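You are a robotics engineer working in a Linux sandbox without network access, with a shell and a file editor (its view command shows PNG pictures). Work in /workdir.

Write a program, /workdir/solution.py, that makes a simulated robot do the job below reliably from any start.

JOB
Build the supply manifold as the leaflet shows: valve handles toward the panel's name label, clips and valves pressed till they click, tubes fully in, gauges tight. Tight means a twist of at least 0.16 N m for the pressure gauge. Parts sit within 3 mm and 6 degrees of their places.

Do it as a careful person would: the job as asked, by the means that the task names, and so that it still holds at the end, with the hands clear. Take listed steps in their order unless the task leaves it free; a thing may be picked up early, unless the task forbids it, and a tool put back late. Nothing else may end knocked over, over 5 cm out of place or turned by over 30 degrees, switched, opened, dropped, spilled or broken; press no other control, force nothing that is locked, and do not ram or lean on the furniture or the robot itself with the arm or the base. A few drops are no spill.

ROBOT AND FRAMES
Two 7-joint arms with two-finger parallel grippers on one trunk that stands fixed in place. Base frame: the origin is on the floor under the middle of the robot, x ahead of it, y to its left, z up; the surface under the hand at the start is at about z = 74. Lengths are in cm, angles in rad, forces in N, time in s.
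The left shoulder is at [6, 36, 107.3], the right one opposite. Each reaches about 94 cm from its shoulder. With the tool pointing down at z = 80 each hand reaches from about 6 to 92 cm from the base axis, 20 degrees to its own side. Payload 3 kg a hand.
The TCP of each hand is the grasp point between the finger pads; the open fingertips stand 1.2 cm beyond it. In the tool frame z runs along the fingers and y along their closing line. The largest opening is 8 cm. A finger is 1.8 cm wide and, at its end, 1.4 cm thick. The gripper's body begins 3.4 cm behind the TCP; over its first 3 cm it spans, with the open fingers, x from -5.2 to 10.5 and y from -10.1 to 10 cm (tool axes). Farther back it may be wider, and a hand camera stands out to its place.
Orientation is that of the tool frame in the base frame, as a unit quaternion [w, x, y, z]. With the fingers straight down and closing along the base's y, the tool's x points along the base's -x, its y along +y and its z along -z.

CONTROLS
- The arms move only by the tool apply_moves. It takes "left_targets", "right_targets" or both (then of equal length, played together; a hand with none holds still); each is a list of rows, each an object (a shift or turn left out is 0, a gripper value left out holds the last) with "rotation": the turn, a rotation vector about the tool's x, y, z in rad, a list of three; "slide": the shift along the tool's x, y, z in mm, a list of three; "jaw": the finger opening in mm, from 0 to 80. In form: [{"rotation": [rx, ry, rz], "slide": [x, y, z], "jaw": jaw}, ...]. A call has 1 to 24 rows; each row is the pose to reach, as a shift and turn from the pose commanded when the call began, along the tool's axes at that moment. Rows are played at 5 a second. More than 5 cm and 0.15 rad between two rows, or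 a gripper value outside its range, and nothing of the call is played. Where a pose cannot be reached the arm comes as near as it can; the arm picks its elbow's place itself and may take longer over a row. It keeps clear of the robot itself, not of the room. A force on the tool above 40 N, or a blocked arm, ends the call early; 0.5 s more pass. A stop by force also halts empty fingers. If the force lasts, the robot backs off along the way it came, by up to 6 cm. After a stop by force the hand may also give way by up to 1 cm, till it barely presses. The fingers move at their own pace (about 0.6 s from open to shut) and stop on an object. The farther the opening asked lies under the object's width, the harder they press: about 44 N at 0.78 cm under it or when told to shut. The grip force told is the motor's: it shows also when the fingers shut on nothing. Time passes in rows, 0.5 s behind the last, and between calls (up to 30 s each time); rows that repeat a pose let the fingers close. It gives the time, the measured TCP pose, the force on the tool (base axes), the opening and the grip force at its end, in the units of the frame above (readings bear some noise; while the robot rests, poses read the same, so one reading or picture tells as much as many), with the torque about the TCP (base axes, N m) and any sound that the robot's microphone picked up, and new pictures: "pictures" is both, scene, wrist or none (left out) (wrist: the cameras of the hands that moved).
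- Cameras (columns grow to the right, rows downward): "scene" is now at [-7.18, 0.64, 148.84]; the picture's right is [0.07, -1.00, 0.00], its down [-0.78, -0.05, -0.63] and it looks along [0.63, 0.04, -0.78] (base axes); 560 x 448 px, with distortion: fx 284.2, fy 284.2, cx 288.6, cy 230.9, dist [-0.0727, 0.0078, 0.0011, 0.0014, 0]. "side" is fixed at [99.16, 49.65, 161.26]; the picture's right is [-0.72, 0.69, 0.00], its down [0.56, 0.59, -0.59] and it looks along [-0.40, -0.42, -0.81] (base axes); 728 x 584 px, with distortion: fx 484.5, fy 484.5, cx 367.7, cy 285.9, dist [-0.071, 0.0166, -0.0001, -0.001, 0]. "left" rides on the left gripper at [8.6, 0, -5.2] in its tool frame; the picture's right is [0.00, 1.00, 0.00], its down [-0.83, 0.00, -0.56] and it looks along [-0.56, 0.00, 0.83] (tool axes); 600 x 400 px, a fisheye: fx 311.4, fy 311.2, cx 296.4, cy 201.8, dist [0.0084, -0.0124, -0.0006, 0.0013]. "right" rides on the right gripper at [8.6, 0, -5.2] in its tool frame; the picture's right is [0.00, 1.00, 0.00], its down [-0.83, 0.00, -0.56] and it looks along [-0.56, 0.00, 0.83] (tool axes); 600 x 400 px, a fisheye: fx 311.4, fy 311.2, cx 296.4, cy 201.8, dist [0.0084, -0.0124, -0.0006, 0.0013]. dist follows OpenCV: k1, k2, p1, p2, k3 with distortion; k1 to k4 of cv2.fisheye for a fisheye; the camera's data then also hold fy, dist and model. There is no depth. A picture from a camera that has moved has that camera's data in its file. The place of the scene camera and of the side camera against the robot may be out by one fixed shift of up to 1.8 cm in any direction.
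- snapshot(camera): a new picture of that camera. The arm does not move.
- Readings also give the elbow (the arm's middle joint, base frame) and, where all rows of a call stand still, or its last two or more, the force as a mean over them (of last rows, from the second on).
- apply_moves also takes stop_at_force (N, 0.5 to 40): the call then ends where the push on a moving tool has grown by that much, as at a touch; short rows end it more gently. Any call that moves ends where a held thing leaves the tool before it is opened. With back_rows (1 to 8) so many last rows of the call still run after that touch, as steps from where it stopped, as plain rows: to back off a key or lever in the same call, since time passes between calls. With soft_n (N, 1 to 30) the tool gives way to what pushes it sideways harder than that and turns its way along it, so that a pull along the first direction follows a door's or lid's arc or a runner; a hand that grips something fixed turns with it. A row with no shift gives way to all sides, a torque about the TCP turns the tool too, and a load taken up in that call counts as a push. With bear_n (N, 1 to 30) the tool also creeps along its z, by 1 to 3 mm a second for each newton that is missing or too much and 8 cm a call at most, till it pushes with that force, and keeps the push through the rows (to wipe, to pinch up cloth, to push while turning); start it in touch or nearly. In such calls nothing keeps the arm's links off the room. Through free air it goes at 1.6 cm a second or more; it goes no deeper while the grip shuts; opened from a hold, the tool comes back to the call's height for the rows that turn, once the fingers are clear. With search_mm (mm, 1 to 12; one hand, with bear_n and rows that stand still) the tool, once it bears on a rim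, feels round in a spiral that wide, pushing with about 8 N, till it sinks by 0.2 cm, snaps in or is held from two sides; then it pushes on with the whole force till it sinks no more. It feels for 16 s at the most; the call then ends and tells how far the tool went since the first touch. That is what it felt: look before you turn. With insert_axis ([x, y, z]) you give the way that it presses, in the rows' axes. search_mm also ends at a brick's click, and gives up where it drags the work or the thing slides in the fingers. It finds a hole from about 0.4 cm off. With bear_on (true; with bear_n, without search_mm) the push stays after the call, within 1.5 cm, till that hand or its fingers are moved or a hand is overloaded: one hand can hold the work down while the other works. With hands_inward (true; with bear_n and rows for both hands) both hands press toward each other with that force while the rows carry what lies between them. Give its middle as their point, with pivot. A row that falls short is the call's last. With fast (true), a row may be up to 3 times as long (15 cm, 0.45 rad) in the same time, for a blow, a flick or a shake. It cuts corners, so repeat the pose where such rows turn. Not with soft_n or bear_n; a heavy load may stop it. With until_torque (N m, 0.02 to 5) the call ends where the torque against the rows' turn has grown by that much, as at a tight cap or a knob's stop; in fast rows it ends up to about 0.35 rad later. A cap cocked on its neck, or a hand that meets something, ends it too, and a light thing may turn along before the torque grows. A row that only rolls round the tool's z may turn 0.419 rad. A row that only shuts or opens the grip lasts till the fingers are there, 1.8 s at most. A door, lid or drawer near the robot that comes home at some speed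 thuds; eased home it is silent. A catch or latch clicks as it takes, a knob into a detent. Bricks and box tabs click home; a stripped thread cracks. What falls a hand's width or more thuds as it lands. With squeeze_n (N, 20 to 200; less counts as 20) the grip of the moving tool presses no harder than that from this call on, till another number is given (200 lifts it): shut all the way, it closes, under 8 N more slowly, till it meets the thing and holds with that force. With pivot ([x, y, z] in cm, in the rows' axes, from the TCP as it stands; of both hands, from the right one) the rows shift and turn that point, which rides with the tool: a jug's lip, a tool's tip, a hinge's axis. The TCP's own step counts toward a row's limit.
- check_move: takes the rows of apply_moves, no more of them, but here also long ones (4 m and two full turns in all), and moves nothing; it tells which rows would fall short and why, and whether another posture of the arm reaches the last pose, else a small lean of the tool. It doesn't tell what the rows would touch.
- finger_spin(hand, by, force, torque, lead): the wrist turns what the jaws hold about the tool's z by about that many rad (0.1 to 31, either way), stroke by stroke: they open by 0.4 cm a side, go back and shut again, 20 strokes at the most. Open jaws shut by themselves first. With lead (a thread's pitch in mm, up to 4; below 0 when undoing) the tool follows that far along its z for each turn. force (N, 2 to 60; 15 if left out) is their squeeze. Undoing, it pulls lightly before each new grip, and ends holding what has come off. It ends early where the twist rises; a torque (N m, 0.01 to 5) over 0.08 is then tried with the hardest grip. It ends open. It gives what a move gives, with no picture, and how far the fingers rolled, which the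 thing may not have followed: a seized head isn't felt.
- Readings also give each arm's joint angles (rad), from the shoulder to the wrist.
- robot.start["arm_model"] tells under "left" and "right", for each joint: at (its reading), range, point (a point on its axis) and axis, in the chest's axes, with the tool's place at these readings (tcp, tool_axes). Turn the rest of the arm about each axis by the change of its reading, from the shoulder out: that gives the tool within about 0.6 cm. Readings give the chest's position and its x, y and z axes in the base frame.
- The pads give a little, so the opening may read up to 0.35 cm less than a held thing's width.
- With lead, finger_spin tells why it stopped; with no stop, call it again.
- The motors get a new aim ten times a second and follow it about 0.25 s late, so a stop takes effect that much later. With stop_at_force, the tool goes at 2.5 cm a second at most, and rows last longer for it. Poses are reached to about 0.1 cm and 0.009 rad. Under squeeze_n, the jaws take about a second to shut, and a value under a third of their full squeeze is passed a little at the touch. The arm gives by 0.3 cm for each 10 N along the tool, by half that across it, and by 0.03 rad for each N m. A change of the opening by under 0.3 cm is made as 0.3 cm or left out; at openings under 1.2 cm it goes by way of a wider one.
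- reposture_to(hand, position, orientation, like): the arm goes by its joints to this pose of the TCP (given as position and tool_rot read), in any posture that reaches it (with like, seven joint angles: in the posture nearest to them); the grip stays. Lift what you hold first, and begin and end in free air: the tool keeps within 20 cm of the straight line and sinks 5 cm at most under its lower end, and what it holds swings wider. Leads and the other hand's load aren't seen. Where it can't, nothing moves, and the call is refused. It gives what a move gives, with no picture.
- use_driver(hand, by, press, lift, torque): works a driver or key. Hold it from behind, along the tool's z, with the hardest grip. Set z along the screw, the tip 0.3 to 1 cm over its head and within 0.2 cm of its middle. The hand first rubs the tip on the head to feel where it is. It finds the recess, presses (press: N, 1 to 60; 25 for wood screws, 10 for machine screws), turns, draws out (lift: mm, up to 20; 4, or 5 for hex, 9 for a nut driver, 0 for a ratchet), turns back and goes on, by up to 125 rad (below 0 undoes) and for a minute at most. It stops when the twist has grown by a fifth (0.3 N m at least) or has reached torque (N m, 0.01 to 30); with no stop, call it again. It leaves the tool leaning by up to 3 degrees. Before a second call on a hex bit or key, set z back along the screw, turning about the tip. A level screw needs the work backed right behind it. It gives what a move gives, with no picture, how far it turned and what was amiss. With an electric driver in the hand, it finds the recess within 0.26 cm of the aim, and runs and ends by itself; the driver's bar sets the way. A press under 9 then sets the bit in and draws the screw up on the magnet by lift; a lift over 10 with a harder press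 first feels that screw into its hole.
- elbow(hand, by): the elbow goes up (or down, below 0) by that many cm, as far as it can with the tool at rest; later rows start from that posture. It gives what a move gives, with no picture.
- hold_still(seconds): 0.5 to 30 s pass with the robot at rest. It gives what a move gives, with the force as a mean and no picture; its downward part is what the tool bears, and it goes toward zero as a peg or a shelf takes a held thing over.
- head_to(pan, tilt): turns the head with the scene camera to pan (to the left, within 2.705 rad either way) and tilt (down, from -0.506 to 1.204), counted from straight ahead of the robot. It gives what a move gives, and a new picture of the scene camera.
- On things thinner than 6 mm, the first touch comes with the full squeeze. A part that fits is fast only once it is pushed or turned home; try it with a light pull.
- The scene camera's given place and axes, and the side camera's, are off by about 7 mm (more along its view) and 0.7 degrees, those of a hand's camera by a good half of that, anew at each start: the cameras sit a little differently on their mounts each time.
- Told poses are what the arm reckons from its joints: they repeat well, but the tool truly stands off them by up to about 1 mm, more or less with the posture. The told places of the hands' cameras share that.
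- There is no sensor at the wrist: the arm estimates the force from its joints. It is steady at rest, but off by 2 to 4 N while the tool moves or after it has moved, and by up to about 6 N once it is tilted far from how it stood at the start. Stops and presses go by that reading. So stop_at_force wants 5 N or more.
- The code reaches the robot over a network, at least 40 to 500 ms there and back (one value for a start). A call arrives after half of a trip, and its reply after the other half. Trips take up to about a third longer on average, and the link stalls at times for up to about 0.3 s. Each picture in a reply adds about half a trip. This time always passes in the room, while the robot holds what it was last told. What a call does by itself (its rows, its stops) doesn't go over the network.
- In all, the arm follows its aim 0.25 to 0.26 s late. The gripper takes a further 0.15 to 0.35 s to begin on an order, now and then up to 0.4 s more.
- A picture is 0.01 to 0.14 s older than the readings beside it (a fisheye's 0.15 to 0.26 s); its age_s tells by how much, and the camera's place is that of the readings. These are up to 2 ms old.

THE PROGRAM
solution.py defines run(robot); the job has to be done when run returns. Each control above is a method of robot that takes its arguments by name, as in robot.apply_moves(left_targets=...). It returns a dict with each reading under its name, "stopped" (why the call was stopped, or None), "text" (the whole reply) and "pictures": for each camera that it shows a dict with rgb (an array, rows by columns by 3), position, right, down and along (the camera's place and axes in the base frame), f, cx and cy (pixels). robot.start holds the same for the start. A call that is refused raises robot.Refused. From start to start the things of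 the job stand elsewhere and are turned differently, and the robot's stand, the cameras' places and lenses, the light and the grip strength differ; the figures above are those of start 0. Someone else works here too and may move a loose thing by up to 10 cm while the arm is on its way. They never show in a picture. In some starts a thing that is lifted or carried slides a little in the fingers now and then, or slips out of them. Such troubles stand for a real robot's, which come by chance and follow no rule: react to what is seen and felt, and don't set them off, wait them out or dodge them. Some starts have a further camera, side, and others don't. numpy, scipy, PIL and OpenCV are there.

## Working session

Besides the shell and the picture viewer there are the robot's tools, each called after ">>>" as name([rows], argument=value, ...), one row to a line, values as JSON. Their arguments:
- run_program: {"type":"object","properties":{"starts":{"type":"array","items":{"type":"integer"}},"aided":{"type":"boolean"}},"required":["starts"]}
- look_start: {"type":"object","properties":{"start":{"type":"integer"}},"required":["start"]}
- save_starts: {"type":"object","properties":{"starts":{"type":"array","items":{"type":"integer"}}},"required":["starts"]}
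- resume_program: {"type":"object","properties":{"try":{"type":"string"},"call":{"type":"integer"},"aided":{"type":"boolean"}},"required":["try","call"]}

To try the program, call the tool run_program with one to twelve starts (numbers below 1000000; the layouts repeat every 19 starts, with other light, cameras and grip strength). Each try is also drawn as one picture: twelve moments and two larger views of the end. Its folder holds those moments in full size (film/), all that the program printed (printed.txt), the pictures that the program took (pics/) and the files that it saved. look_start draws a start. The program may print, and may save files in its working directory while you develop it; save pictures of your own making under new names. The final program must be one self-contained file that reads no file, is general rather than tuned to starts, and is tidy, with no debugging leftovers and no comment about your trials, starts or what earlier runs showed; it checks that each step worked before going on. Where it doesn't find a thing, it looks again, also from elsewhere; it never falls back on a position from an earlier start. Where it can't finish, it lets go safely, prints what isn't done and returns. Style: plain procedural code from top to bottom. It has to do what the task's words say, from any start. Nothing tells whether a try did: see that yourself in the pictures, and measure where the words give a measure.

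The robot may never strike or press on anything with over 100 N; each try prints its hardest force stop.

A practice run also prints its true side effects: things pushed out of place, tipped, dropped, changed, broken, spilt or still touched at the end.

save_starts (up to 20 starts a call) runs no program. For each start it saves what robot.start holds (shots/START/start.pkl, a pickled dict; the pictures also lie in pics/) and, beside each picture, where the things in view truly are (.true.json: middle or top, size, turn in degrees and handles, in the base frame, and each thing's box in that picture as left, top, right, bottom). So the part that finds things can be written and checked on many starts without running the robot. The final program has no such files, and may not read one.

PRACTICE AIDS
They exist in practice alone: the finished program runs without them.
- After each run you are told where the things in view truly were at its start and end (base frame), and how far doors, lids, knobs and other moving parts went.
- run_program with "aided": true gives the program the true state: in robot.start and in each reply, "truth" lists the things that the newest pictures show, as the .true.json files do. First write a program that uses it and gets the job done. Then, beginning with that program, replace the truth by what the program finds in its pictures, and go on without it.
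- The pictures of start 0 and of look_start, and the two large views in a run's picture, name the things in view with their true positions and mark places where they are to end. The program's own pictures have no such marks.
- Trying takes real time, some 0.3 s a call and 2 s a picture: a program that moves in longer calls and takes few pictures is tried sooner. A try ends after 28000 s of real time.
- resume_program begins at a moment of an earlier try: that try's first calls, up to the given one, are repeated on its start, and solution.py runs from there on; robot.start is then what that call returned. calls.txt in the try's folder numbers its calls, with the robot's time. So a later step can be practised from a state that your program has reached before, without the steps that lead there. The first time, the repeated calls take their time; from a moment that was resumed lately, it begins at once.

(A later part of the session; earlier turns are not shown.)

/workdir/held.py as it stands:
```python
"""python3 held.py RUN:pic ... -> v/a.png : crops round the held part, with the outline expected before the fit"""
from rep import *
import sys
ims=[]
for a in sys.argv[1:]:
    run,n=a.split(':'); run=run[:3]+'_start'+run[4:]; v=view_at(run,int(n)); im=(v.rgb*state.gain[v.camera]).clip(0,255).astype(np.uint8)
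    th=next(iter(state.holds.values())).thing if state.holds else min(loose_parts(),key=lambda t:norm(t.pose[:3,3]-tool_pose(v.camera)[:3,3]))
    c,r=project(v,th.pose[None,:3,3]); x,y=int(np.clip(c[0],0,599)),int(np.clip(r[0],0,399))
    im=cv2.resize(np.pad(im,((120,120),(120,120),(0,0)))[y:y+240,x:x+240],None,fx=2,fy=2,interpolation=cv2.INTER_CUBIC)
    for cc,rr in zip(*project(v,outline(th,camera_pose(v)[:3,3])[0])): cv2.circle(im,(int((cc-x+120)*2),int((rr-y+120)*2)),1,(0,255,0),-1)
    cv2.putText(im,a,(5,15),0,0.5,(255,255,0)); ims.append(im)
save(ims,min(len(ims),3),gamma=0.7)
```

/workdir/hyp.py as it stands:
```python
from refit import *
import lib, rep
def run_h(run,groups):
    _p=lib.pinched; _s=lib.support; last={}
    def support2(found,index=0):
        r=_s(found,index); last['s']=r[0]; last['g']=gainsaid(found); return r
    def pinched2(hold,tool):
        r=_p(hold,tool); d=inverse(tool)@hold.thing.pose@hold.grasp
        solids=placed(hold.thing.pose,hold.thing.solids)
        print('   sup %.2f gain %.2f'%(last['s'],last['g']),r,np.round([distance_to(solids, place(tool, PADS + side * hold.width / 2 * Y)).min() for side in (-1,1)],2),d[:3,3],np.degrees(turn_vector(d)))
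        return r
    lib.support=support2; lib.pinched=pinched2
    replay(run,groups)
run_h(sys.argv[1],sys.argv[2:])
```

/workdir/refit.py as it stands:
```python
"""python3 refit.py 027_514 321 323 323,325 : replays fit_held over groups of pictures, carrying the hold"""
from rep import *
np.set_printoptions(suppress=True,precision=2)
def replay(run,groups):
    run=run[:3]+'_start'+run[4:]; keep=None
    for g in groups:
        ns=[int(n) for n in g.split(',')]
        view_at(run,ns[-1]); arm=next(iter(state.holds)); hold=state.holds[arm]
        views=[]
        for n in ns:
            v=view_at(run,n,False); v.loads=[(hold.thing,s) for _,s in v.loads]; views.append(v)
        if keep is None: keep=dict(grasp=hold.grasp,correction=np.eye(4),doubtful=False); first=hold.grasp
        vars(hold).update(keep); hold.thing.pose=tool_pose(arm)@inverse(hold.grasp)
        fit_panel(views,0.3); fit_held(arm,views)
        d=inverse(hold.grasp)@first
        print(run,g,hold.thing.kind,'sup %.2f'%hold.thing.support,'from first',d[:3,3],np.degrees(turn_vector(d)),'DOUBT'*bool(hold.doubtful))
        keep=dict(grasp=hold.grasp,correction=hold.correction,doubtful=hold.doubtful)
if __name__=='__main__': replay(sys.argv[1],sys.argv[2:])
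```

```bash
cd /workdir; export OMP_NUM_THREADS=1 OPENBLAS_NUM_THREADS=1; grep -n 'fit_held: tube\|look right\|checkpoint' runs/030_start608/log.txt | grep -B8 -A12 -m1 'err \[-0.02 -0.06 -1.76\]' | cut -c1-200; echo; grep -n -B22 'does not click' runs/030_start618/log.txt | grep -v 'advance: the valve' | grep 'apply\|fit_held\|sits_on' | sed -E 's/ M=.* o=/ o=/; s/ q=.*\|/ |/' | cut -c1-230
```

```text
1262:  #800 look right pic 801
1264:  #802 look right pic 803
1267:== checkpoint 802
1270:  #804 look right pic 805
1273:  #806 look right pic 807
1279:  #811 look right pic 812
1280:fit_held: tube sup 0.61 moved in tool [ 0.04 -0.    0.06] r[ 0.2  1.1 -0. ] now [ 67.32 -24.64  82.62] r[ 0.6  0.6 86.4] T[err [-0.02  0.06 -1.82] dyaw 171 tilt 1/0 z 80.8]
1284:  #813 look right pic 814
1287:fit_held: tube sup 0.63 moved in tool [ 0.01 -0.02  0.01] r[-0.1 -0.   0. ] now [59.36 -3.92 92.96] r[-0.1  0.  19.7] T[err [-0.02 -0.06 -1.76] dyaw 21 tilt 0/1 z 91.2]
1289:  #815 look right pic 816
1292:fit_held: tube sup 0.74 moved in tool [0.05 0.01 0.12] r[-0.1  2.1  0. ] now [59.33 -4.12 90.33] r[-2.1  1.  20.2] T[err [ 0.09 -0.05 -1.73] dyaw 21 tilt 2/1 z 88.6]
1294:  #817 look right pic 818
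1297:fit_held: tube sup 0.74 moved in tool [-0.02  0.02 -0.02] r[ 0.  -0.2 -0. ] now [59.3  -4.14 90.33] r[ 0.   0.3 20.2] T[err [ 0.05 -0.01 -1.74] dyaw 21 tilt 0/3 z 88.6]
1299:  #819 look right pic 820
1302:fit_held: tube sup 0.72 moved in tool [ 0.04 -0.01 -0.01] r[-0.1 -0.2  0. ] now [59.32 -4.05 90.39] r[ 0.4 -0.  20.1] T[err [ 0.05 -0.04 -1.69] dyaw 21 tilt 0/3 z 88.7]
1304:  #821 look right pic 822
1307:fit_held: tube sup 0.69 moved in tool [0.06 0.   0.05] r[-0.1  1.4  0. ] now [59.33 -3.88 90.38] r[-1.5  0.5 20.1] T[err [ 0.09 -0.07 -1.69] dyaw 21 tilt 2/1 z 88.7]
1337:  #850 look right pic 851
1338:fit_held: tube sup 0.72 moved in tool [-0.03  0.02 -0.16] r[ 0.3 -1.2 -0. ] now [59.38 -3.71 89.9 ] r[ 0.  -0.3 20.2] T[err [-0.2  -0.06 -1.79] dyaw 21 tilt 0/3 z 88.1]
1344:== checkpoint 852
1347:  #855 look right pic 856

1030-fit_held: valve sup 0.81 moved in tool [ 0.01 -0.   -0.  ] r[ 0.  -0.1 -0. ] now [54.41  5.8  85.62] r[  0.1  -0.1 172.9] T[err [ 0.04  0.03 -0.02] dyaw -0 tilt 0/2 z 85.6]
1032-  #646 1475.5 apply l 8r [-0.3  0.1 23.6] 0.0 j-1 {'stop_at_force': 8} -> p=[54.47, 5.7, 86.45] F=[1.2, 0.1, -4.1] o=2.52 g=36.9 | stopped in row 7 (left hand): the force on the tool changed by as much as was asked; the comma
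1033-  #647 1476.6 apply l 2r [-0.3  0.1  3.6] 0.0 j-1  -> p=[54.48, 5.69, 86.45] F=[-0.8, 1.4, 3.4] o=2.52 g=36.9 | 
1034-  #648 1477.7 apply l 2r [0.  0.  3.6] 0.0 j-1  -> p=[54.55, 5.67, 86.21] F=[-1.4, 1.5, 6.7] o=2.52 g=37.1 | 
1035-  #649 1478.8 apply l 2r [ 0.1 -0.   3.6] 0.0 j-1  -> p=[54.57, 5.62, 86.07] F=[-1.1, 1.3, 9.2] o=2.52 g=37.1 | 
1036-  #650 1480.0 apply l 2r [ 0.1 -0.   3.6] 0.0 j-1  -> p=[54.59, 5.59, 86.03] F=[-3.1, 1.9, 16.7] o=2.52 g=36.8 | 
1037-  #651 1481.1 apply l 2r [ 0.3 -0.2  3.6] 0.0 j-1  -> p=[54.65, 5.53, 86.0] F=[-5.2, 3.2, 22.5] o=2.52 g=37.1 | 
1038-  #652 1482.2 apply l 2r [ 0.7 -0.3  3.6] 0.0 j-1  -> p=[54.65, 5.52, 85.99] F=[-5.5, 2.9, 28.5] o=2.52 g=37.0 | 
1039-  #653 1483.3 apply l 2r [ 0.7 -0.4  0.9] 0.0 j-1  -> p=[54.61, 5.55, 85.85] F=[-3.0, 2.1, 27.1] o=2.52 g=37.1 | 
1040-  #654 1484.4 apply l 2r [ 0.4 -0.2  1.5] 0.0 j-1  -> p=[54.61, 5.55, 85.85] F=[-3.3, 2.2, 29.2] o=2.52 g=37.1 | 
1041-  #655 1485.5 apply l 2r [  0.3  -0.2 -11.1] 0.0 j-1  -> p=[54.51, 5.64, 85.83] F=[4.2, -2.0, 6.3] o=2.52 g=37.2 | 
1042-  #656 1486.6 apply l 2r [-0.6  0.2 -2.8] 0.0 j-1  -> p=[54.49, 5.66, 85.83] F=[3.5, -0.7, 1.4] o=2.52 g=36.8 | 
1043-  #657 1487.7 apply l 2r [-0.5  0.3 -1. ] 0.0 j-1  -> p=[54.49, 5.66, 85.83] F=[2.5, -1.4, 0.8] o=2.52 g=36.9 | 
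1045-fit_held: valve sup 0.72 moved in tool [-0.01  0.   -0.03] r[0.3 0.8 0.5] now [54.41  5.77 83.68] r[  0.7  -0.2 172.5] T[err [ 0.01  0.01 -0.08] dyaw -1 tilt 0/2 z 83.6]
1046-  #659 1490.0 apply l 5r [0. 0. 0.] 0.0 j35.0  -> p=[54.4, 5.78, 85.74] F=[1.05, 0.27, 1.52] o=3.52 g=0.1 | 
1047-  #660 1492.2 apply l 7r [ -0.   0. -50.] 0.0 j-1  -> p=[54.44, 5.78, 90.7] F=[-0.7, 0.2, -0.2] o=3.52 g=0.1 | 
1050-sits_on_seat: True sup 0.74/99 off [-0.04  0.05  0.34] r[ 0.1 -0.1  1. ] T[err [-0.    0.04  0.11] dyaw 0 tilt 0/2 z 83.6] panel T[err [-0.04  0.06  0.04] dyaw 0 tilt 0/0 z 77.4]
1097-fit_held: valve sup 0.81 moved in tool [0.02 0.   0.03] r[-0.  -0.1  0.1] now [54.47  5.74 85.63] r[  0.   -0.2 173.1] T[err [-0.18  0.05  0.07] dyaw 179 tilt 0/179 z 85.7]
1099-  #690 1556.9 apply r 9r [-0.8  0.1 24.2] 0.0 j-1 {'stop_at_force': 8} -> p=[54.55, 5.65, 85.31] F=[-1.6, -1.0, -1.5] o=2.58 g=36.5 | 
1100-  #691 1558.0 apply r 2r [-0.  -0.1  3.6] 0.0 j-1  -> p=[54.55, 5.67, 85.3] F=[-4.0, -2.0, 4.7] o=2.6 g=37.2 | 
1101-  #692 1559.1 apply r 2r [ 0.1 -0.5  3.6] 0.0 j-1  -> p=[54.53, 5.69, 85.29] F=[-3.8, -4.6, 12.4] o=2.58 g=36.9 | 
1102-  #693 1560.2 apply r 2r [-0.2 -0.7  3.6] 0.0 j-1  -> p=[54.53, 5.69, 85.29] F=[-5.1, -4.1, 18.1] o=2.58 g=37.5 | 
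1103-  #694 1561.4 apply r 2r [-0.1 -0.8  3.6] 0.0 j-1  -> p=[54.53, 5.69, 85.29] F=[-5.2, -5.5, 25.4] o=2.58 g=36.3 | 
1104-  #695 1562.5 apply r 2r [-0.2 -0.9  2.2] 0.0 j-1  -> p=[54.53, 5.69, 85.29] F=[-5.9, -4.5, 28.7] o=2.58 g=36.9 | 
1105-  #696 1563.6 apply r 2r [ 0.1 -0.9  0.7] 0.0 j-1  -> p=[54.53, 5.69, 85.29] F=[-4.0, -4.4, 30.2] o=2.58 g=37.4 | 
1106-  #697 1564.7 apply r 2r [  0.3  -0.5 -11.5] 0.0 j-1  -> p=[54.44, 5.55, 85.29] F=[4.0, 2.8, 8.8] o=2.6 g=37.0 | 
1107-  #698 1565.9 apply r 2r [ 0.1  0.8 -3.8] 0.0 j-1  -> p=[54.45, 5.55, 85.29] F=[3.6, 1.5, 1.5] o=2.6 g=37.5 | 
1108-  #699 1567.0 apply r 2r [-0.   0.6 -1.2] 0.0 j-1  -> p=[54.45, 5.55, 85.29] F=[4.0, 1.9, -0.4] o=2.6 g=37.2 | 
1109-  #700 1568.1 apply r 2r [-0.1  0.7 -0.5] 0.0 j-1  -> p=[54.45, 5.55, 85.29] F=[2.3, 1.8, -1.8] o=2.6 g=37.0 | 
1111-fit_held: valve sup 0.82 moved in tool [ 0.06  0.02 -0.02] r[ 0.1 -0.8 -0.1] now [54.46  5.62 83.22] r[ -1.2   0.5 173. ] T[err [-0.12  0.09  0.08] dyaw 179 tilt 1/180 z 83.3]
1112-  #702 1570.6 apply r 5r [0. 0. 0.] 0.0 j35.0  -> p=[54.34, 5.49, 85.28] F=[-0.09, 0.51, -1.14] o=3.5 g=0.0 | 
1113-  #703 1572.8 apply r 7r [  0.   0. -50.] 0.0 j-1  -> p=[54.43, 5.45, 90.29] F=[-0.6, -0.3, -1.7] o=3.5 g=0.1 | 
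1116-sits_on_seat: True sup 0.71/94 off [ 0.01  0.11 -0.05] r[0.7 1.2 0.9] T[err [ 0.17 -0.05  0.08] dyaw 180 tilt 1/180 z 83.2] panel T[err [ 0.11 -0.06  0.03] dyaw 0 tilt 0/0 z 77.4]
```

```bash
cd /workdir; for f in runs/0{21,22,27,30}_*/log.txt; do grep -v '^  #' $f | grep -B1 '^!! mount: the .* \(does not click\|does not sit\)' | grep sits_on | sed "s|^|${f:5:12} |" | cut -c1-150; done; echo; cat st.py | head -40
```

```text
021_start400 sits_on_seat: True sup 0.83/67 off [-0.06 -0.03  0.02] r[-0.6 -0.5 -0. ] T? panel T[err [-0.09 -0.03  0.02] dyaw 0 tilt 0/0 z 77.4]
021_start400 sits_on_seat: True sup 0.76/97 off [-0.05 -0.04 -0.02] r[0.9 1.3 1.7] T[err [-0.02 -0.12  0.06] dyaw -179 tilt 2/180 z 83.2] panel T[err 
021_start408 sits_on_seat: True sup 0.77/99 off [ 0.01  0.   -0.02] r[1.7 0.3 0. ] T[err [ 0.02 -0.    0.06] dyaw 179 tilt 2/180 z 83.2] panel T[err [
021_start414 sits_on_seat: True sup 0.70/101 off [-0.01 -0.01 -0.07] r[ 0.4 -0.5 -0.2] T[err [0.14 0.04 0.06] dyaw -178 tilt 1/180 z 83.2] panel T[err
021_start414 sits_on_seat: True sup 0.81/104 off [ 0.    0.   -0.09] r[1.  0.7 0.9] T? panel T[err [ 0.07  0.05 -0.  ] dyaw -0 tilt 0/0 z 77.4]
021_start416 sits_on_seat: True sup 0.79/89 off [-0.01 -0.    0.03] r[ 2.2 -0.1  0.6] T? panel T[err [-0.04  0.09  0.01] dyaw -0 tilt 0/0 z 77.4]
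021_start417 sits_on_seat: True sup 0.82/67 off [-0.07  0.08  0.09] r[ 0.9 -0.3 -0.2] T[err [0.06 0.04 0.1 ] dyaw 180 tilt 1/180 z 80.4] panel T[err [
021_start417 sits_on_seat: True sup 0.73/266 off [-0.07  0.21 -0.17] r[0.4 0.2 1.6] T[err [-0.02  0.02  0.03] dyaw -179 tilt 0/180 z 83.2] panel T[err
022_start437 sits_on_seat: True sup 0.71/81 off [-0.13  0.16  0.04] r[-0.5 -1.1 -0.9] T[err [0.01 0.08 0.18] dyaw -180 tilt 1/180 z 83.2] panel T[err 
022_start437 sits_on_seat: True sup 0.86/92 off [-0.03  0.09 -0.15] r[ 1.2 -0.5 -0.3] T? panel T[err [-0.04  0.03  0.03] dyaw 0 tilt 0/0 z 77.4]
022_start450 sits_on_seat: True sup 0.75/79 off [0.11 0.04 0.06] r[-0.8  1.3  0.3] T[err [-0.06 -0.02  0.17] dyaw 180 tilt 2/180 z 83.2] panel T[err [
022_start455 sits_on_seat: True sup 0.87/66 off [-0.06  0.06  0.02] r[ 0.5 -0.2  0.5] T[err [ 0.04 -0.12  0.01] dyaw 180 tilt 1/180 z 80.4] panel T[er
022_start455 sits_on_seat: True sup 0.75/100 off [-0.12  0.16 -0.15] r[-0.2  0.3 -1.2] T[err [-0.16 -0.04 -0.06] dyaw 178 tilt 0/180 z 83.2] panel T[e
027_start514 sits_on_seat: True sup 0.80/67 off [-0.05  0.   -0.01] r[-0.4 -0.2 -0.1] T? panel T[err [-0.07 -0.02  0.03] dyaw -0 tilt 0/0 z 77.4]
027_start514 sits_on_seat: False sup 0.87/187 off [-1.47  0.21 -0.07] r[-0.  -0.9 -1.3] T? panel T[err [ 0.   -0.02  0.07] dyaw -0 tilt 0/0 z 77.4]
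027_start522 sits_on_seat: True sup 0.75/101 off [-0.01 -0.04 -0.04] r[1.1 1.  0.4] T[err [0.06 0.04 0.14] dyaw 179 tilt 1/180 z 83.2] panel T[err [ 0
027_start527 sits_on_seat: True sup 0.83/57 off [-0.15  0.02 -0.02] r[ 0.1 -0.3 -0.3] T[err [0.01 0.05 0.1 ] dyaw -179 tilt 0/180 z 83.2] panel T[err 
027_start530 sits_on_seat: True sup 0.77/92 off [ 0.13  0.03 -0.09] r[ 1.  -0.6 -1. ] T[err [ 0.08 -0.02  0.04] dyaw -179 tilt 1/180 z 83.2] panel T[e
027_start531 sits_on_seat: True sup 0.85/67 off [-0.07  0.02 -0.03] r[-0.5 -0.4  0.1] T[err [-0.14 -0.07 -0.04] dyaw -180 tilt 1/180 z 80.4] panel T[e
027_start531 sits_on_seat: True sup 0.74/87 off [-0.02 -0.01 -0.03] r[1.2 0.7 1.8] T[err [-0.04 -0.04  0.08] dyaw 179 tilt 1/180 z 83.2] panel T[err [
030_start609 sits_on_seat: True sup 0.77/66 off [-0.05 -0.12  0.2 ] r[-1.7 -0.5  0.3] T? panel T[err [ 0.04 -0.01  0.03] dyaw 0 tilt 0/0 z 77.4]
030_start617 sits_on_seat: True sup 0.77/94 off [-0.11  0.   -0.06] r[1.  0.9 0.2] T[err [-0.11  0.02  0.04] dyaw 179 tilt 1/180 z 83.2] panel T[err [
030_start618 sits_on_seat: True sup 0.74/99 off [-0.04  0.05  0.34] r[ 0.1 -0.1  1. ] T[err [-0.    0.04  0.11] dyaw 0 tilt 0/2 z 83.6] panel T[err [-
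030_start618 sits_on_seat: True sup 0.71/94 off [ 0.01  0.11 -0.05] r[0.7 1.2 0.9] T[err [ 0.17 -0.05  0.08] dyaw 180 tilt 1/180 z 83.2] panel T[err [

"""python3 st.py RUNGLOB kind: one line per insertion"""
import sys,re,glob,numpy as np
np.set_printoptions(suppress=True,legacy='1.25')
for f in sorted(glob.glob(f'/workdir/runs/{sys.argv[1]}/log.txt')):
    L=open(f).read().split('\n')
    for i,l in enumerate(L):
        if l.startswith('line_up: DONE'):
            fh=[x for x in L[:i] if x.startswith('fit_held')][-1]; kind=fh.split()[1]
            if kind not in sys.argv[2:]: continue
            arm=[x for x in L[:i] if ' apply ' in x][-1]; z0=float(re.search(r'p=\[.*?, .*?, (.*?)\]',arm)[1]); zt=float(re.search(r' z ([\d.]+)\]',fh)[1]) if ' z ' in fh else np.nan
            ze=float(re.search(r'now \[\s*\S+\s+\S+\s+([\d.]+)',fh)[1])
            out=[]; 
            for x in L[i+1:i+40]:
                if x.startswith('fit_held'): out.append('| '+re.sub(r'moved in tool|now.*?r\[.*?\]|fit_held: \w+|dyaw \S+','',x)); break
                m=re.search(r'p=\[.*?, .*?, (.*?)\] F=\[(.*?), (.*?), (.*?)\]',x)
                if m: out.append(('S' if 'search_mm' in x else '')+f"{float(m[1])-z0+ze:.2f}/{float(m[4]):.0f}"+('*' if 'snap' in x else '')+('!' if 'changed by' in x else ''))
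            print(f.split('start')[1][:3],arm.split()[0],kind,arm.split()[3],(re.search(r'err \[.*?\]',fh) or [''])[0],' '.join(out))
```

```bash
cd /workdir; export OMP_NUM_THREADS=1 OPENBLAS_NUM_THREADS=1; python3 hyp.py 030_608 812 814 816 2>&1 | head -20; python3 held.py 030_608:812 030_608:814 030_608:816
```

```text
   sup 0.61 gain 0.21 True [-0.01  0.  ] [ 0.04 -0.    0.06] [ 0.16  1.1  -0.  ]
030_start608 812 tube sup 0.61 from first [ 0.04 -0.    0.06] [ 0.16  1.1  -0.  ] 
   sup 0.66 gain 0.17 True [-0.03  0.02] [ 0.   -0.02 -0.  ] [-0.04 -0.27  0.  ]
030_start608 814 tube sup 0.66 from first [ 0.04 -0.02  0.06] [0.11 0.83 0.  ] 
   sup 0.74 gain 0.18 True [-0.02  0.02] [0.07 0.   0.13] [-0.13  2.27  0.  ]
030_start608 816 tube sup 0.74 from first [ 0.11 -0.02  0.19] [-0.02  3.11 -0.  ] 
```

View /workdir/v/a.png

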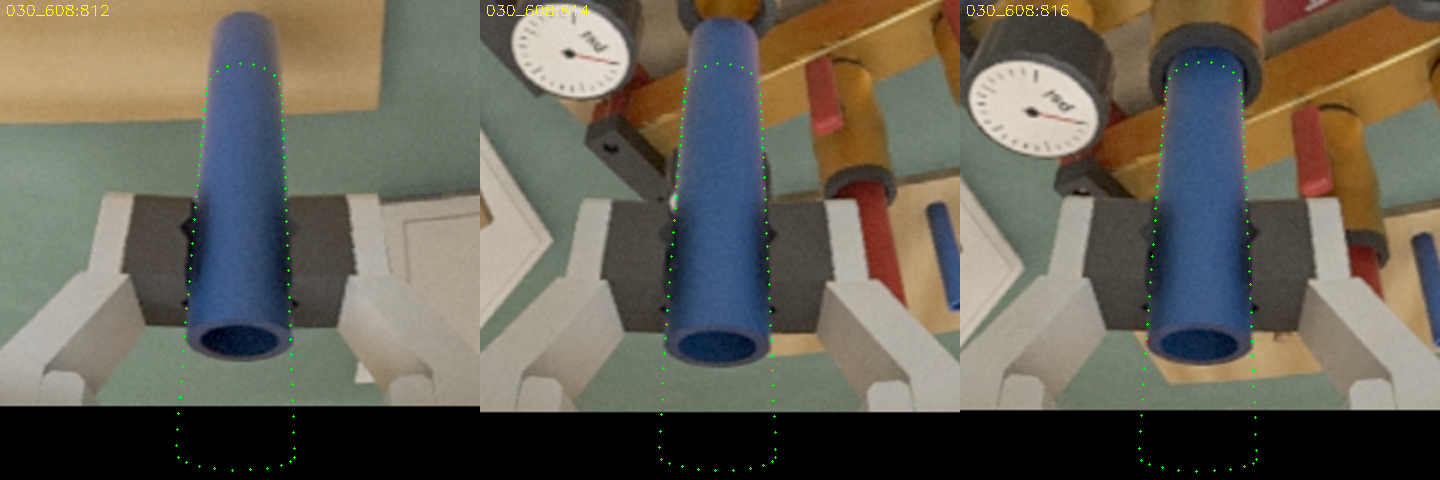

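```bash
cd /workdir && wc -l src/*.py && cat src/h_look.py
```

```text
   120 src/a_head.py
    84 src/b_kin.py
   201 src/c_shapes.py
   353 src/d_move.py
   303 src/e_see.py
   307 src/f_find.py
   316 src/g_grasp.py
    88 src/g_push.py
   326 src/h_look.py
   557 src/i_work.py
   116 src/x_dev.py
  2771 total


# ---------------------------------------------------------------- looking

CAMERA = frame((8.6, 0, -5.2), (-0.563, 0, 0.8265), Y)
STOCK = {"header": {"red": 1, "blue": 1}, "tube": {"red": 3, "blue": 3}, "gauge": {None: 2},
         "valve": {"red": 3, "blue": 3}, "clip": {None: 4}}
UNSEEN = TABLE + 8.6


def look(arm):
    """A new view from a hand's camera."""
    hands = np.concatenate([hand_solids(tool_pose(which), opening(which), which == arm) for which in ARMS])
    loads = [(hold.thing, placed(hold.thing.pose, hold.thing.solids, 0.2)) for hold in state.holds.values()]
    for _, solids in loads:
        solids["colour"] = COLOURS.index("other")
    view = new_view(arm, state.robot.snapshot(camera=arm)["pictures"][arm], hands, loads)
    return read_colours(view) if arm in state.gain else view


def view_pose(target, distance, bearing, slant):
    """The tool pose at which its camera looks at the target, `slant` off the vertical."""
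    turned = turn(Z, bearing) @ turn(Y, 0.598 - slant) @ DOWN
    camera = turned @ CAMERA
    return moved(turned, np.asarray(target) - camera[..., :3, 2] * distance - camera[..., :3, 3])


def views_from(arm, poses):
    """Views, one by one, from those of the tool poses that the hand gets to."""
    for where in poses:
        clear = room_around(obstacles(), where[None], carried_points(arm))[0] >= 0.3
        if clear and posture(arm, where[None])[1][0] > 0.05:
            try:
                travel(arm, where, detours=OTHER[arm] not in state.holds)
            except Setback:
                continue
            yield look(arm)


def free_arms(target):
    """The arms that hold nothing, the nearer first."""
    return sorted(set(ARMS) - set(state.holds), key=lambda arm: norm(state.model[arm].points[0] - target))


def look_round(target, distance=24):
    """Views of a place from several sides."""
    views = []
    for arm in free_arms(target):
        if len(views) < 4:
            bearings = SIDE[arm] * np.array([1.0, 0.0, -1.0, -2.0, -3.0])
            overhead = view_pose(target, distance + 4, 0, 0.1)
            views += views_from(arm, [*view_pose(target, distance, bearings, 0.55), overhead])
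    return views


def tour():
    """Views of the whole table: from high up, round the middle, round each side, and from straight above."""
    stations = [(26, 30, 42, 0, 0.35), (30, 4, 42, -0.4, 0.45)]
    stations += [(21, 3, 30, bearing, 0.5) for bearing in (0.9, -0.2, -1.5, -2.8)]
    stations += [(22, 34, 32, bearing, 0.55) for bearing in (-3, -2, -1, 0, 1)]
    stations += [(36, 30, 29, 0, 0.3), (22, 44, 29, 0, 0.15), (8, 34, 29, 0, 0.15), (16, 20, 29, 0, 0.15)]
    views = []
    for arm, side in SIDE.items():
        poses = [view_pose((state.front + x, state.middle + side * y, TABLE + 2), distance, side * bearing, slant)
                 for x, y, distance, bearing, slant in stations]
        views += views_from(arm, poses)
        retire(arm)
    return views


def lay_ground(level, doubt):
    """Starts the ground afresh at a level, with the walls and the stand behind the leaflet."""
    xs, ys = (CORNER[:, None, None] + CELL * np.indices(CELLS)).astype(np.float32)
    state.ground = np.where((ys > state.left - 1) | (xs > state.back - 1), WALL, level).astype(np.float32)
    foot = state.leaflet.pose
    across = (xs - foot[0, 3]) * foot[0, 1] + (ys - foot[1, 3]) * foot[1, 1]
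    behind = (xs - foot[0, 3]) * foot[1, 1] - (ys - foot[1, 3]) * foot[0, 1] + doubt
    slope = np.minimum(TABLE + 0.3 + behind / math.tan(LEAN), TABLE + 27 + doubt)
    state.ground = np.maximum(state.ground, np.float32(slope * (np.abs(across) < 21 + doubt) * (behind > 0)))


def look_ahead():
    """Finds the table and the leaflet with the head's camera."""
    for pan, tilt in ((0, 0.9), (0.1, 0.8), (-0.1, 1.0)):
        picture = command("head_to", pan=pan, tilt=tilt)["pictures"]["scene"]
        state.gain["scene"] = white_balance([picture["rgb"]])
        view = read_colours(new_view("scene", picture))
        if find_table(view):
            state.leaflet = find_leaflet(view)
            if state.leaflet:
                state.things = [state.leaflet]
                return
    raise Setback("the table with the leaflet is not in sight")


def survey():
    """Finds everything on the table, and how the hands' cameras sit on their mounts."""
    look_ahead()
    leaflet = state.leaflet
    lay_ground(UNSEEN, 2.0)
    views = tour()
    for arm in ARMS:
        state.gain[arm] = white_balance([view.rgb for view in views if view.camera == arm])
    views = [read_colours(view) for view in views]
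    find(evidence(views), views, "panel", {None: 1})
    if state.things[-1].kind != "panel":
        raise Setback("the panel is not in sight")
    state.panel = state.things[-1]
    refine(views, [state.panel], (), (10, 8, 6, 4, 3), [flat_prior(state.panel)], calibrate=True)
    refine(best_views(views, leaflet, 10), [leaflet], [state.panel], (16, 12, 8, 5, 3))
    volume = evidence(views)
    lay_ground(TABLE, 0.2)
    mark_cloth(volume)
    for kind, wanted in {"board": {None: 2}, **STOCK}.items():
        find(volume, views, kind, wanted)
    mark_pegs()
    for _ in range(2):
        beliefs = [belief(thing, 0.5) for thing in state.things[1:]]
        refine(views, state.things[1:], [leaflet], (3, 2), beliefs, calibrate=True)
    if lacking():
        search()


def belief(thing, give):
    """The prior of a known thing."""
    if thing.mounted:
        home = state.panel.pose @ thing.home
        return prior(thing, home, home, [0.12, 0.1, 0.03, 0.008, 0.04 / thing.size, 0.12 / thing.size])
    return resting_prior(thing, give) if thing.kind in PARTS else flat_prior(thing, give)


def loose_parts():
    return [thing for thing in standing() if thing.kind in PARTS and not thing.mounted]


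def forget(things):
    """Drops things from what is known; till they are found again, the hands keep high near their places."""
    state.things = [thing for thing in state.things if not among(thing, things)]
    state.lost += things


def lacking():
    """How many parts of each kind and colour have no known place."""
    counts = {kind: {colour: count - sum((thing.kind, thing.colour) == (kind, colour) for thing in state.things)
                     for colour, count in wanted.items()} for kind, wanted in STOCK.items()}
    return {kind: {colour: count for colour, count in wanted.items() if count > 0}
            for kind, wanted in counts.items() if max(wanted.values()) > 0}


def take_stock(views, hints):
    """Checks the known things against new views, and searches these for the parts that are lacking."""
    if not fit_panel(views, 1.0):
        find_panel(views)
    forget(astray(views, loose_parts(), loose_parts()))
    volume = evidence(views) if lacking() else None
    for kind, wanted in lacking().items():
        known = len(state.things)
        find(volume, views, kind, wanted, [hint.pose for hint in hints if hint.kind == kind])
        astray(views, state.things[known:], state.things[known:])


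def search(hints=()):
    """Looks for the lost things: round their last places first, then all over the table."""
    hints, spots = [*state.lost, *hints], [thing.pose[:2, 3] for thing in state.lost]
    ground, raised = state.ground, np.maximum(state.ground, UNSEEN)
    try:
        while spots:
            spot = np.clip(spots[0], (state.front + 5, state.right + 5), (state.front + 50, state.left - 10))
            spots = [other for other in spots[1:] if norm(other - spot) > 12]
            state.ground = raised
            views = look_round(np.append(spot, TABLE + 2), 30)
            state.ground = ground
            take_stock(views, hints)
        if lacking():
            state.ground = raised
            views = tour()
            state.ground = ground
            take_stock(views, hints)
    finally:
        state.ground, state.lost = ground, []


def astray(views, things, updated=()):
    """Those of the things that the views show not to be in their places; the `updated` keep their fitted poses."""
    things, gone = [thing for thing in things if best_views(views, thing, 1)], []
    if not things:
        return []
    before = [thing.pose for thing in things]
    others = [thing for thing in standing() if not among(thing, things)]
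    found = refine(views, things, others, (8, 6, 4, 3), [belief(thing, 0.2) for thing in things])
    for index, thing in enumerate(things):
        thing.support, thing.border = support(found, index)
        if not among(thing, updated):
            thing.pose = before[index]
        if thing.border > 25 and thing.support < (LIKELY if among(thing, updated) else 0.25):
            gone.append(thing)
        elif thing.border > 8 and thing.support < 0.25 and bareness(views, thing) > 0.35:
            gone.append(thing)
    return gone


def check_surroundings(views, target):
    """Checks that the loose parts still are where they were, and fits the target's pose anew."""
    gone = astray(views, [thing for thing in loose_parts() if gap(thing.pose, target.pose)[0] < 28], [target])
    if gone:
        forget(gone)
        raise Setback(f"a {gone[0].kind} is no longer where it was")


def handle_offset(views, valve):
    """How far along its axis a valve's handle sits from the middle of its body."""
    found, ends = refine(views, [valve], neighbours(valve), (4, 3, 3), [belief(valve, 0.2)]), np.zeros((2, 2, 2))
    for edges in found:
        along, handle = edges.normals @ valve.pose[:3, 2], edges.owners == len(valve.solids) - 1
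        trust = edges.clear * edges.worth * (np.abs(along) > 0.8) / (1 + (edges.offsets / 2.5) ** 4)
        np.add.at(ends, (1 * handle, 1 * (along > 0)), np.stack([trust * edges.offsets * edges.pixel, trust], 1))
    (body_low, body_high), (handle_low, handle_high) = ends[..., 0] / (ends[..., 1] + 0.2)
    return (handle_high - handle_low - body_high + body_low) / 2


def tell_ends(valve):
    """Looks straight across a lying valve to tell its ends apart: the handle sits a little nearer the lower one."""
    across = np.cross(Z, valve.pose[:3, 2])
    bearing = math.atan2(across[1], across[0]) + math.pi * (across @ valve.pose[:3, 1] < 0)
    stations = [(0, 0.45), (0, 0.15), (math.pi, 0.0), (1.57, 0.0), (-1.57, 0.0), (0.8, 0.0), (-0.8, 0.0)]
    poses = [view_pose(valve.pose[:3, 3], distance, bearing + swing, slant)
             for distance in (19, 23, 28) for swing, slant in stations]
    views, offset = [], 0
    for view in itertools.chain(*(views_from(arm, poses) for arm in free_arms(valve.pose[:3, 3]))):
        views.append(view)
        check_surroundings(views, valve)
        offset = handle_offset(views, valve)
        if len(views) > 4 or len(views) > 1 and abs(offset) > 0.025:
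            break
    if offset > 0:
        valve.pose = valve.pose @ FLIP
    valve.top_known = True


def carry_panel(before):
    """Lets the mounted parts follow the panel from its former pose."""
    for thing in state.things:
        if thing.mounted:
            thing.pose = state.panel.pose @ inverse(before) @ thing.pose


def fit_panel(views, give):
    """Fits the panel to the views; tells whether they bear it out."""
    panel = state.panel
    for reaches in ((10, 7, 5), (4, 3, 3)):
        before = panel.pose
        found = refine(views, [panel], neighbours(panel), reaches, [flat_prior(panel, give)])
        panel.support, panel.border = support(found)
        carry_panel(before)
    return panel.support > 0.35 or panel.border < 40


def find_panel(views):
    """Finds the panel again, after someone has moved it."""
    panel, tried = state.panel, []
    for where, _ in itertools.islice(flat_guesses(evidence(views), "panel"), 12):
        if norm(where[:3, 3] - panel.pose[:3, 3]) < 25 or tried:
            before, panel.pose = panel.pose, where
            carry_panel(before)
            fit_panel(views, 3.0)
            fit_panel(views, 3.0)
            tried.append((panel.support * (panel.border > 40), panel.pose))
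    share, where = max(tried, key=lambda entry: entry[0], default=(0, panel.pose))
    before, panel.pose = panel.pose, where
    carry_panel(before)
    if share < LIKELY:
        raise Setback("the panel is not in sight")


PADS = np.array([(x, 0, z) for x in (-0.7, 0, 0.7) for z in (-0.3, 0.45, 1.2)])


def pinched(hold, tool):
    """Whether both pads would touch the held part as it is placed now."""
    solids = placed(hold.thing.pose, hold.thing.solids)
    return all(distance_to(solids, place(tool, PADS + side * hold.width / 2 * Y)).min() < 0.35 for side in (-1, 1))


def has_slid(first, second):
    distance, angle = gap(first, second)
    return distance + 3 * angle > 0.55


def fit_held(arm, views):
    """Measures how a part sits in the fingers; a slide is believed only where it fits the views clearly better.

    One camera always has the same sight of the part, so later fits do not build on what it alone has shown.
    """
    hold, tool = state.holds[arm], tool_pose(arm)
    thing, last, expected = hold.thing, hold.thing.pose, tool @ hold.correction @ inverse(hold.grasp)
    slides = combinations(shift(x=np.array([0, 0.6, -0.6])), shift(z=np.array([0, 0.6, -0.6, 1.4])),
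                          turn(Y, np.array([0, 0.3, -0.3])))
    slides = sorted(slides, key=lambda slide: norm(move_vector(slide) * [1, 1, 1, 2, 2, 2]))
    starts = [last] * int(has_slid(expected, last)) + [tool @ slide @ inverse(tool) @ expected for slide in slides]
    cases = [(expected, [0.12, 0.04, 0.06, 0.02, 0.025 + 0.005 * WEIGHT[thing.kind], 0.02], (12, 9, 7, 5, 4, 4), 0.0)]
    cases += [(start, [0.3, 0.05, 0.3, 0.04, 0.15, 0.04], (16, 12, 9, 7, 5, 4, 4), 0.12) for start in starts]
    tried = [(0.25, last)]
    for thing.pose, spreads, reaches, handicap in cases:
        found = refine(views, [thing], neighbours(thing, 25), reaches, [prior(thing, thing.pose, tool, spreads)])
        tried.append(((support(found)[0] - handicap) * pinched(hold, tool), thing.pose))
        if not handicap and gainsaid(found) < 0.11:
            # Nothing speaks of a slide, even if the part's borders do not show against what is behind it.
            tried.append((0.45, expected if has_slid(expected, last) else last))
            break
        if tried[-1][0] > SURE:
            break
    thing.support, thing.pose = max(tried, key=lambda entry: entry[0])
    hold.grasp = inverse(thing.pose) @ tool
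    hold.correction = np.eye(4) if len(views) > 1 else inverse(tool) @ expected @ hold.grasp
    hold.doubtful = len(views) == 1 and (hold.doubtful or has_slid(expected, thing.pose) or thing.support < 0.45)


def side_views(arm):
    """Views of what one hand holds, from the other hand's camera."""
    other, target = OTHER[arm], state.holds[arm].thing.pose[:3, 3]
    bearings = SIDE[other] * np.array([-1.4, -0.7, -2.1, 0.0])
    poses = np.concatenate([view_pose(target, distance, bearings, 0.95) for distance in (27, 33)])
    apart = distance_to(carried_solids(arm, tool_pose(arm)), place(poses, PALM_POINTS[::4])).min(1)
    views = list(itertools.islice(views_from(other, poses[apart > 5]), 2))
    retire(other)
    return views
```

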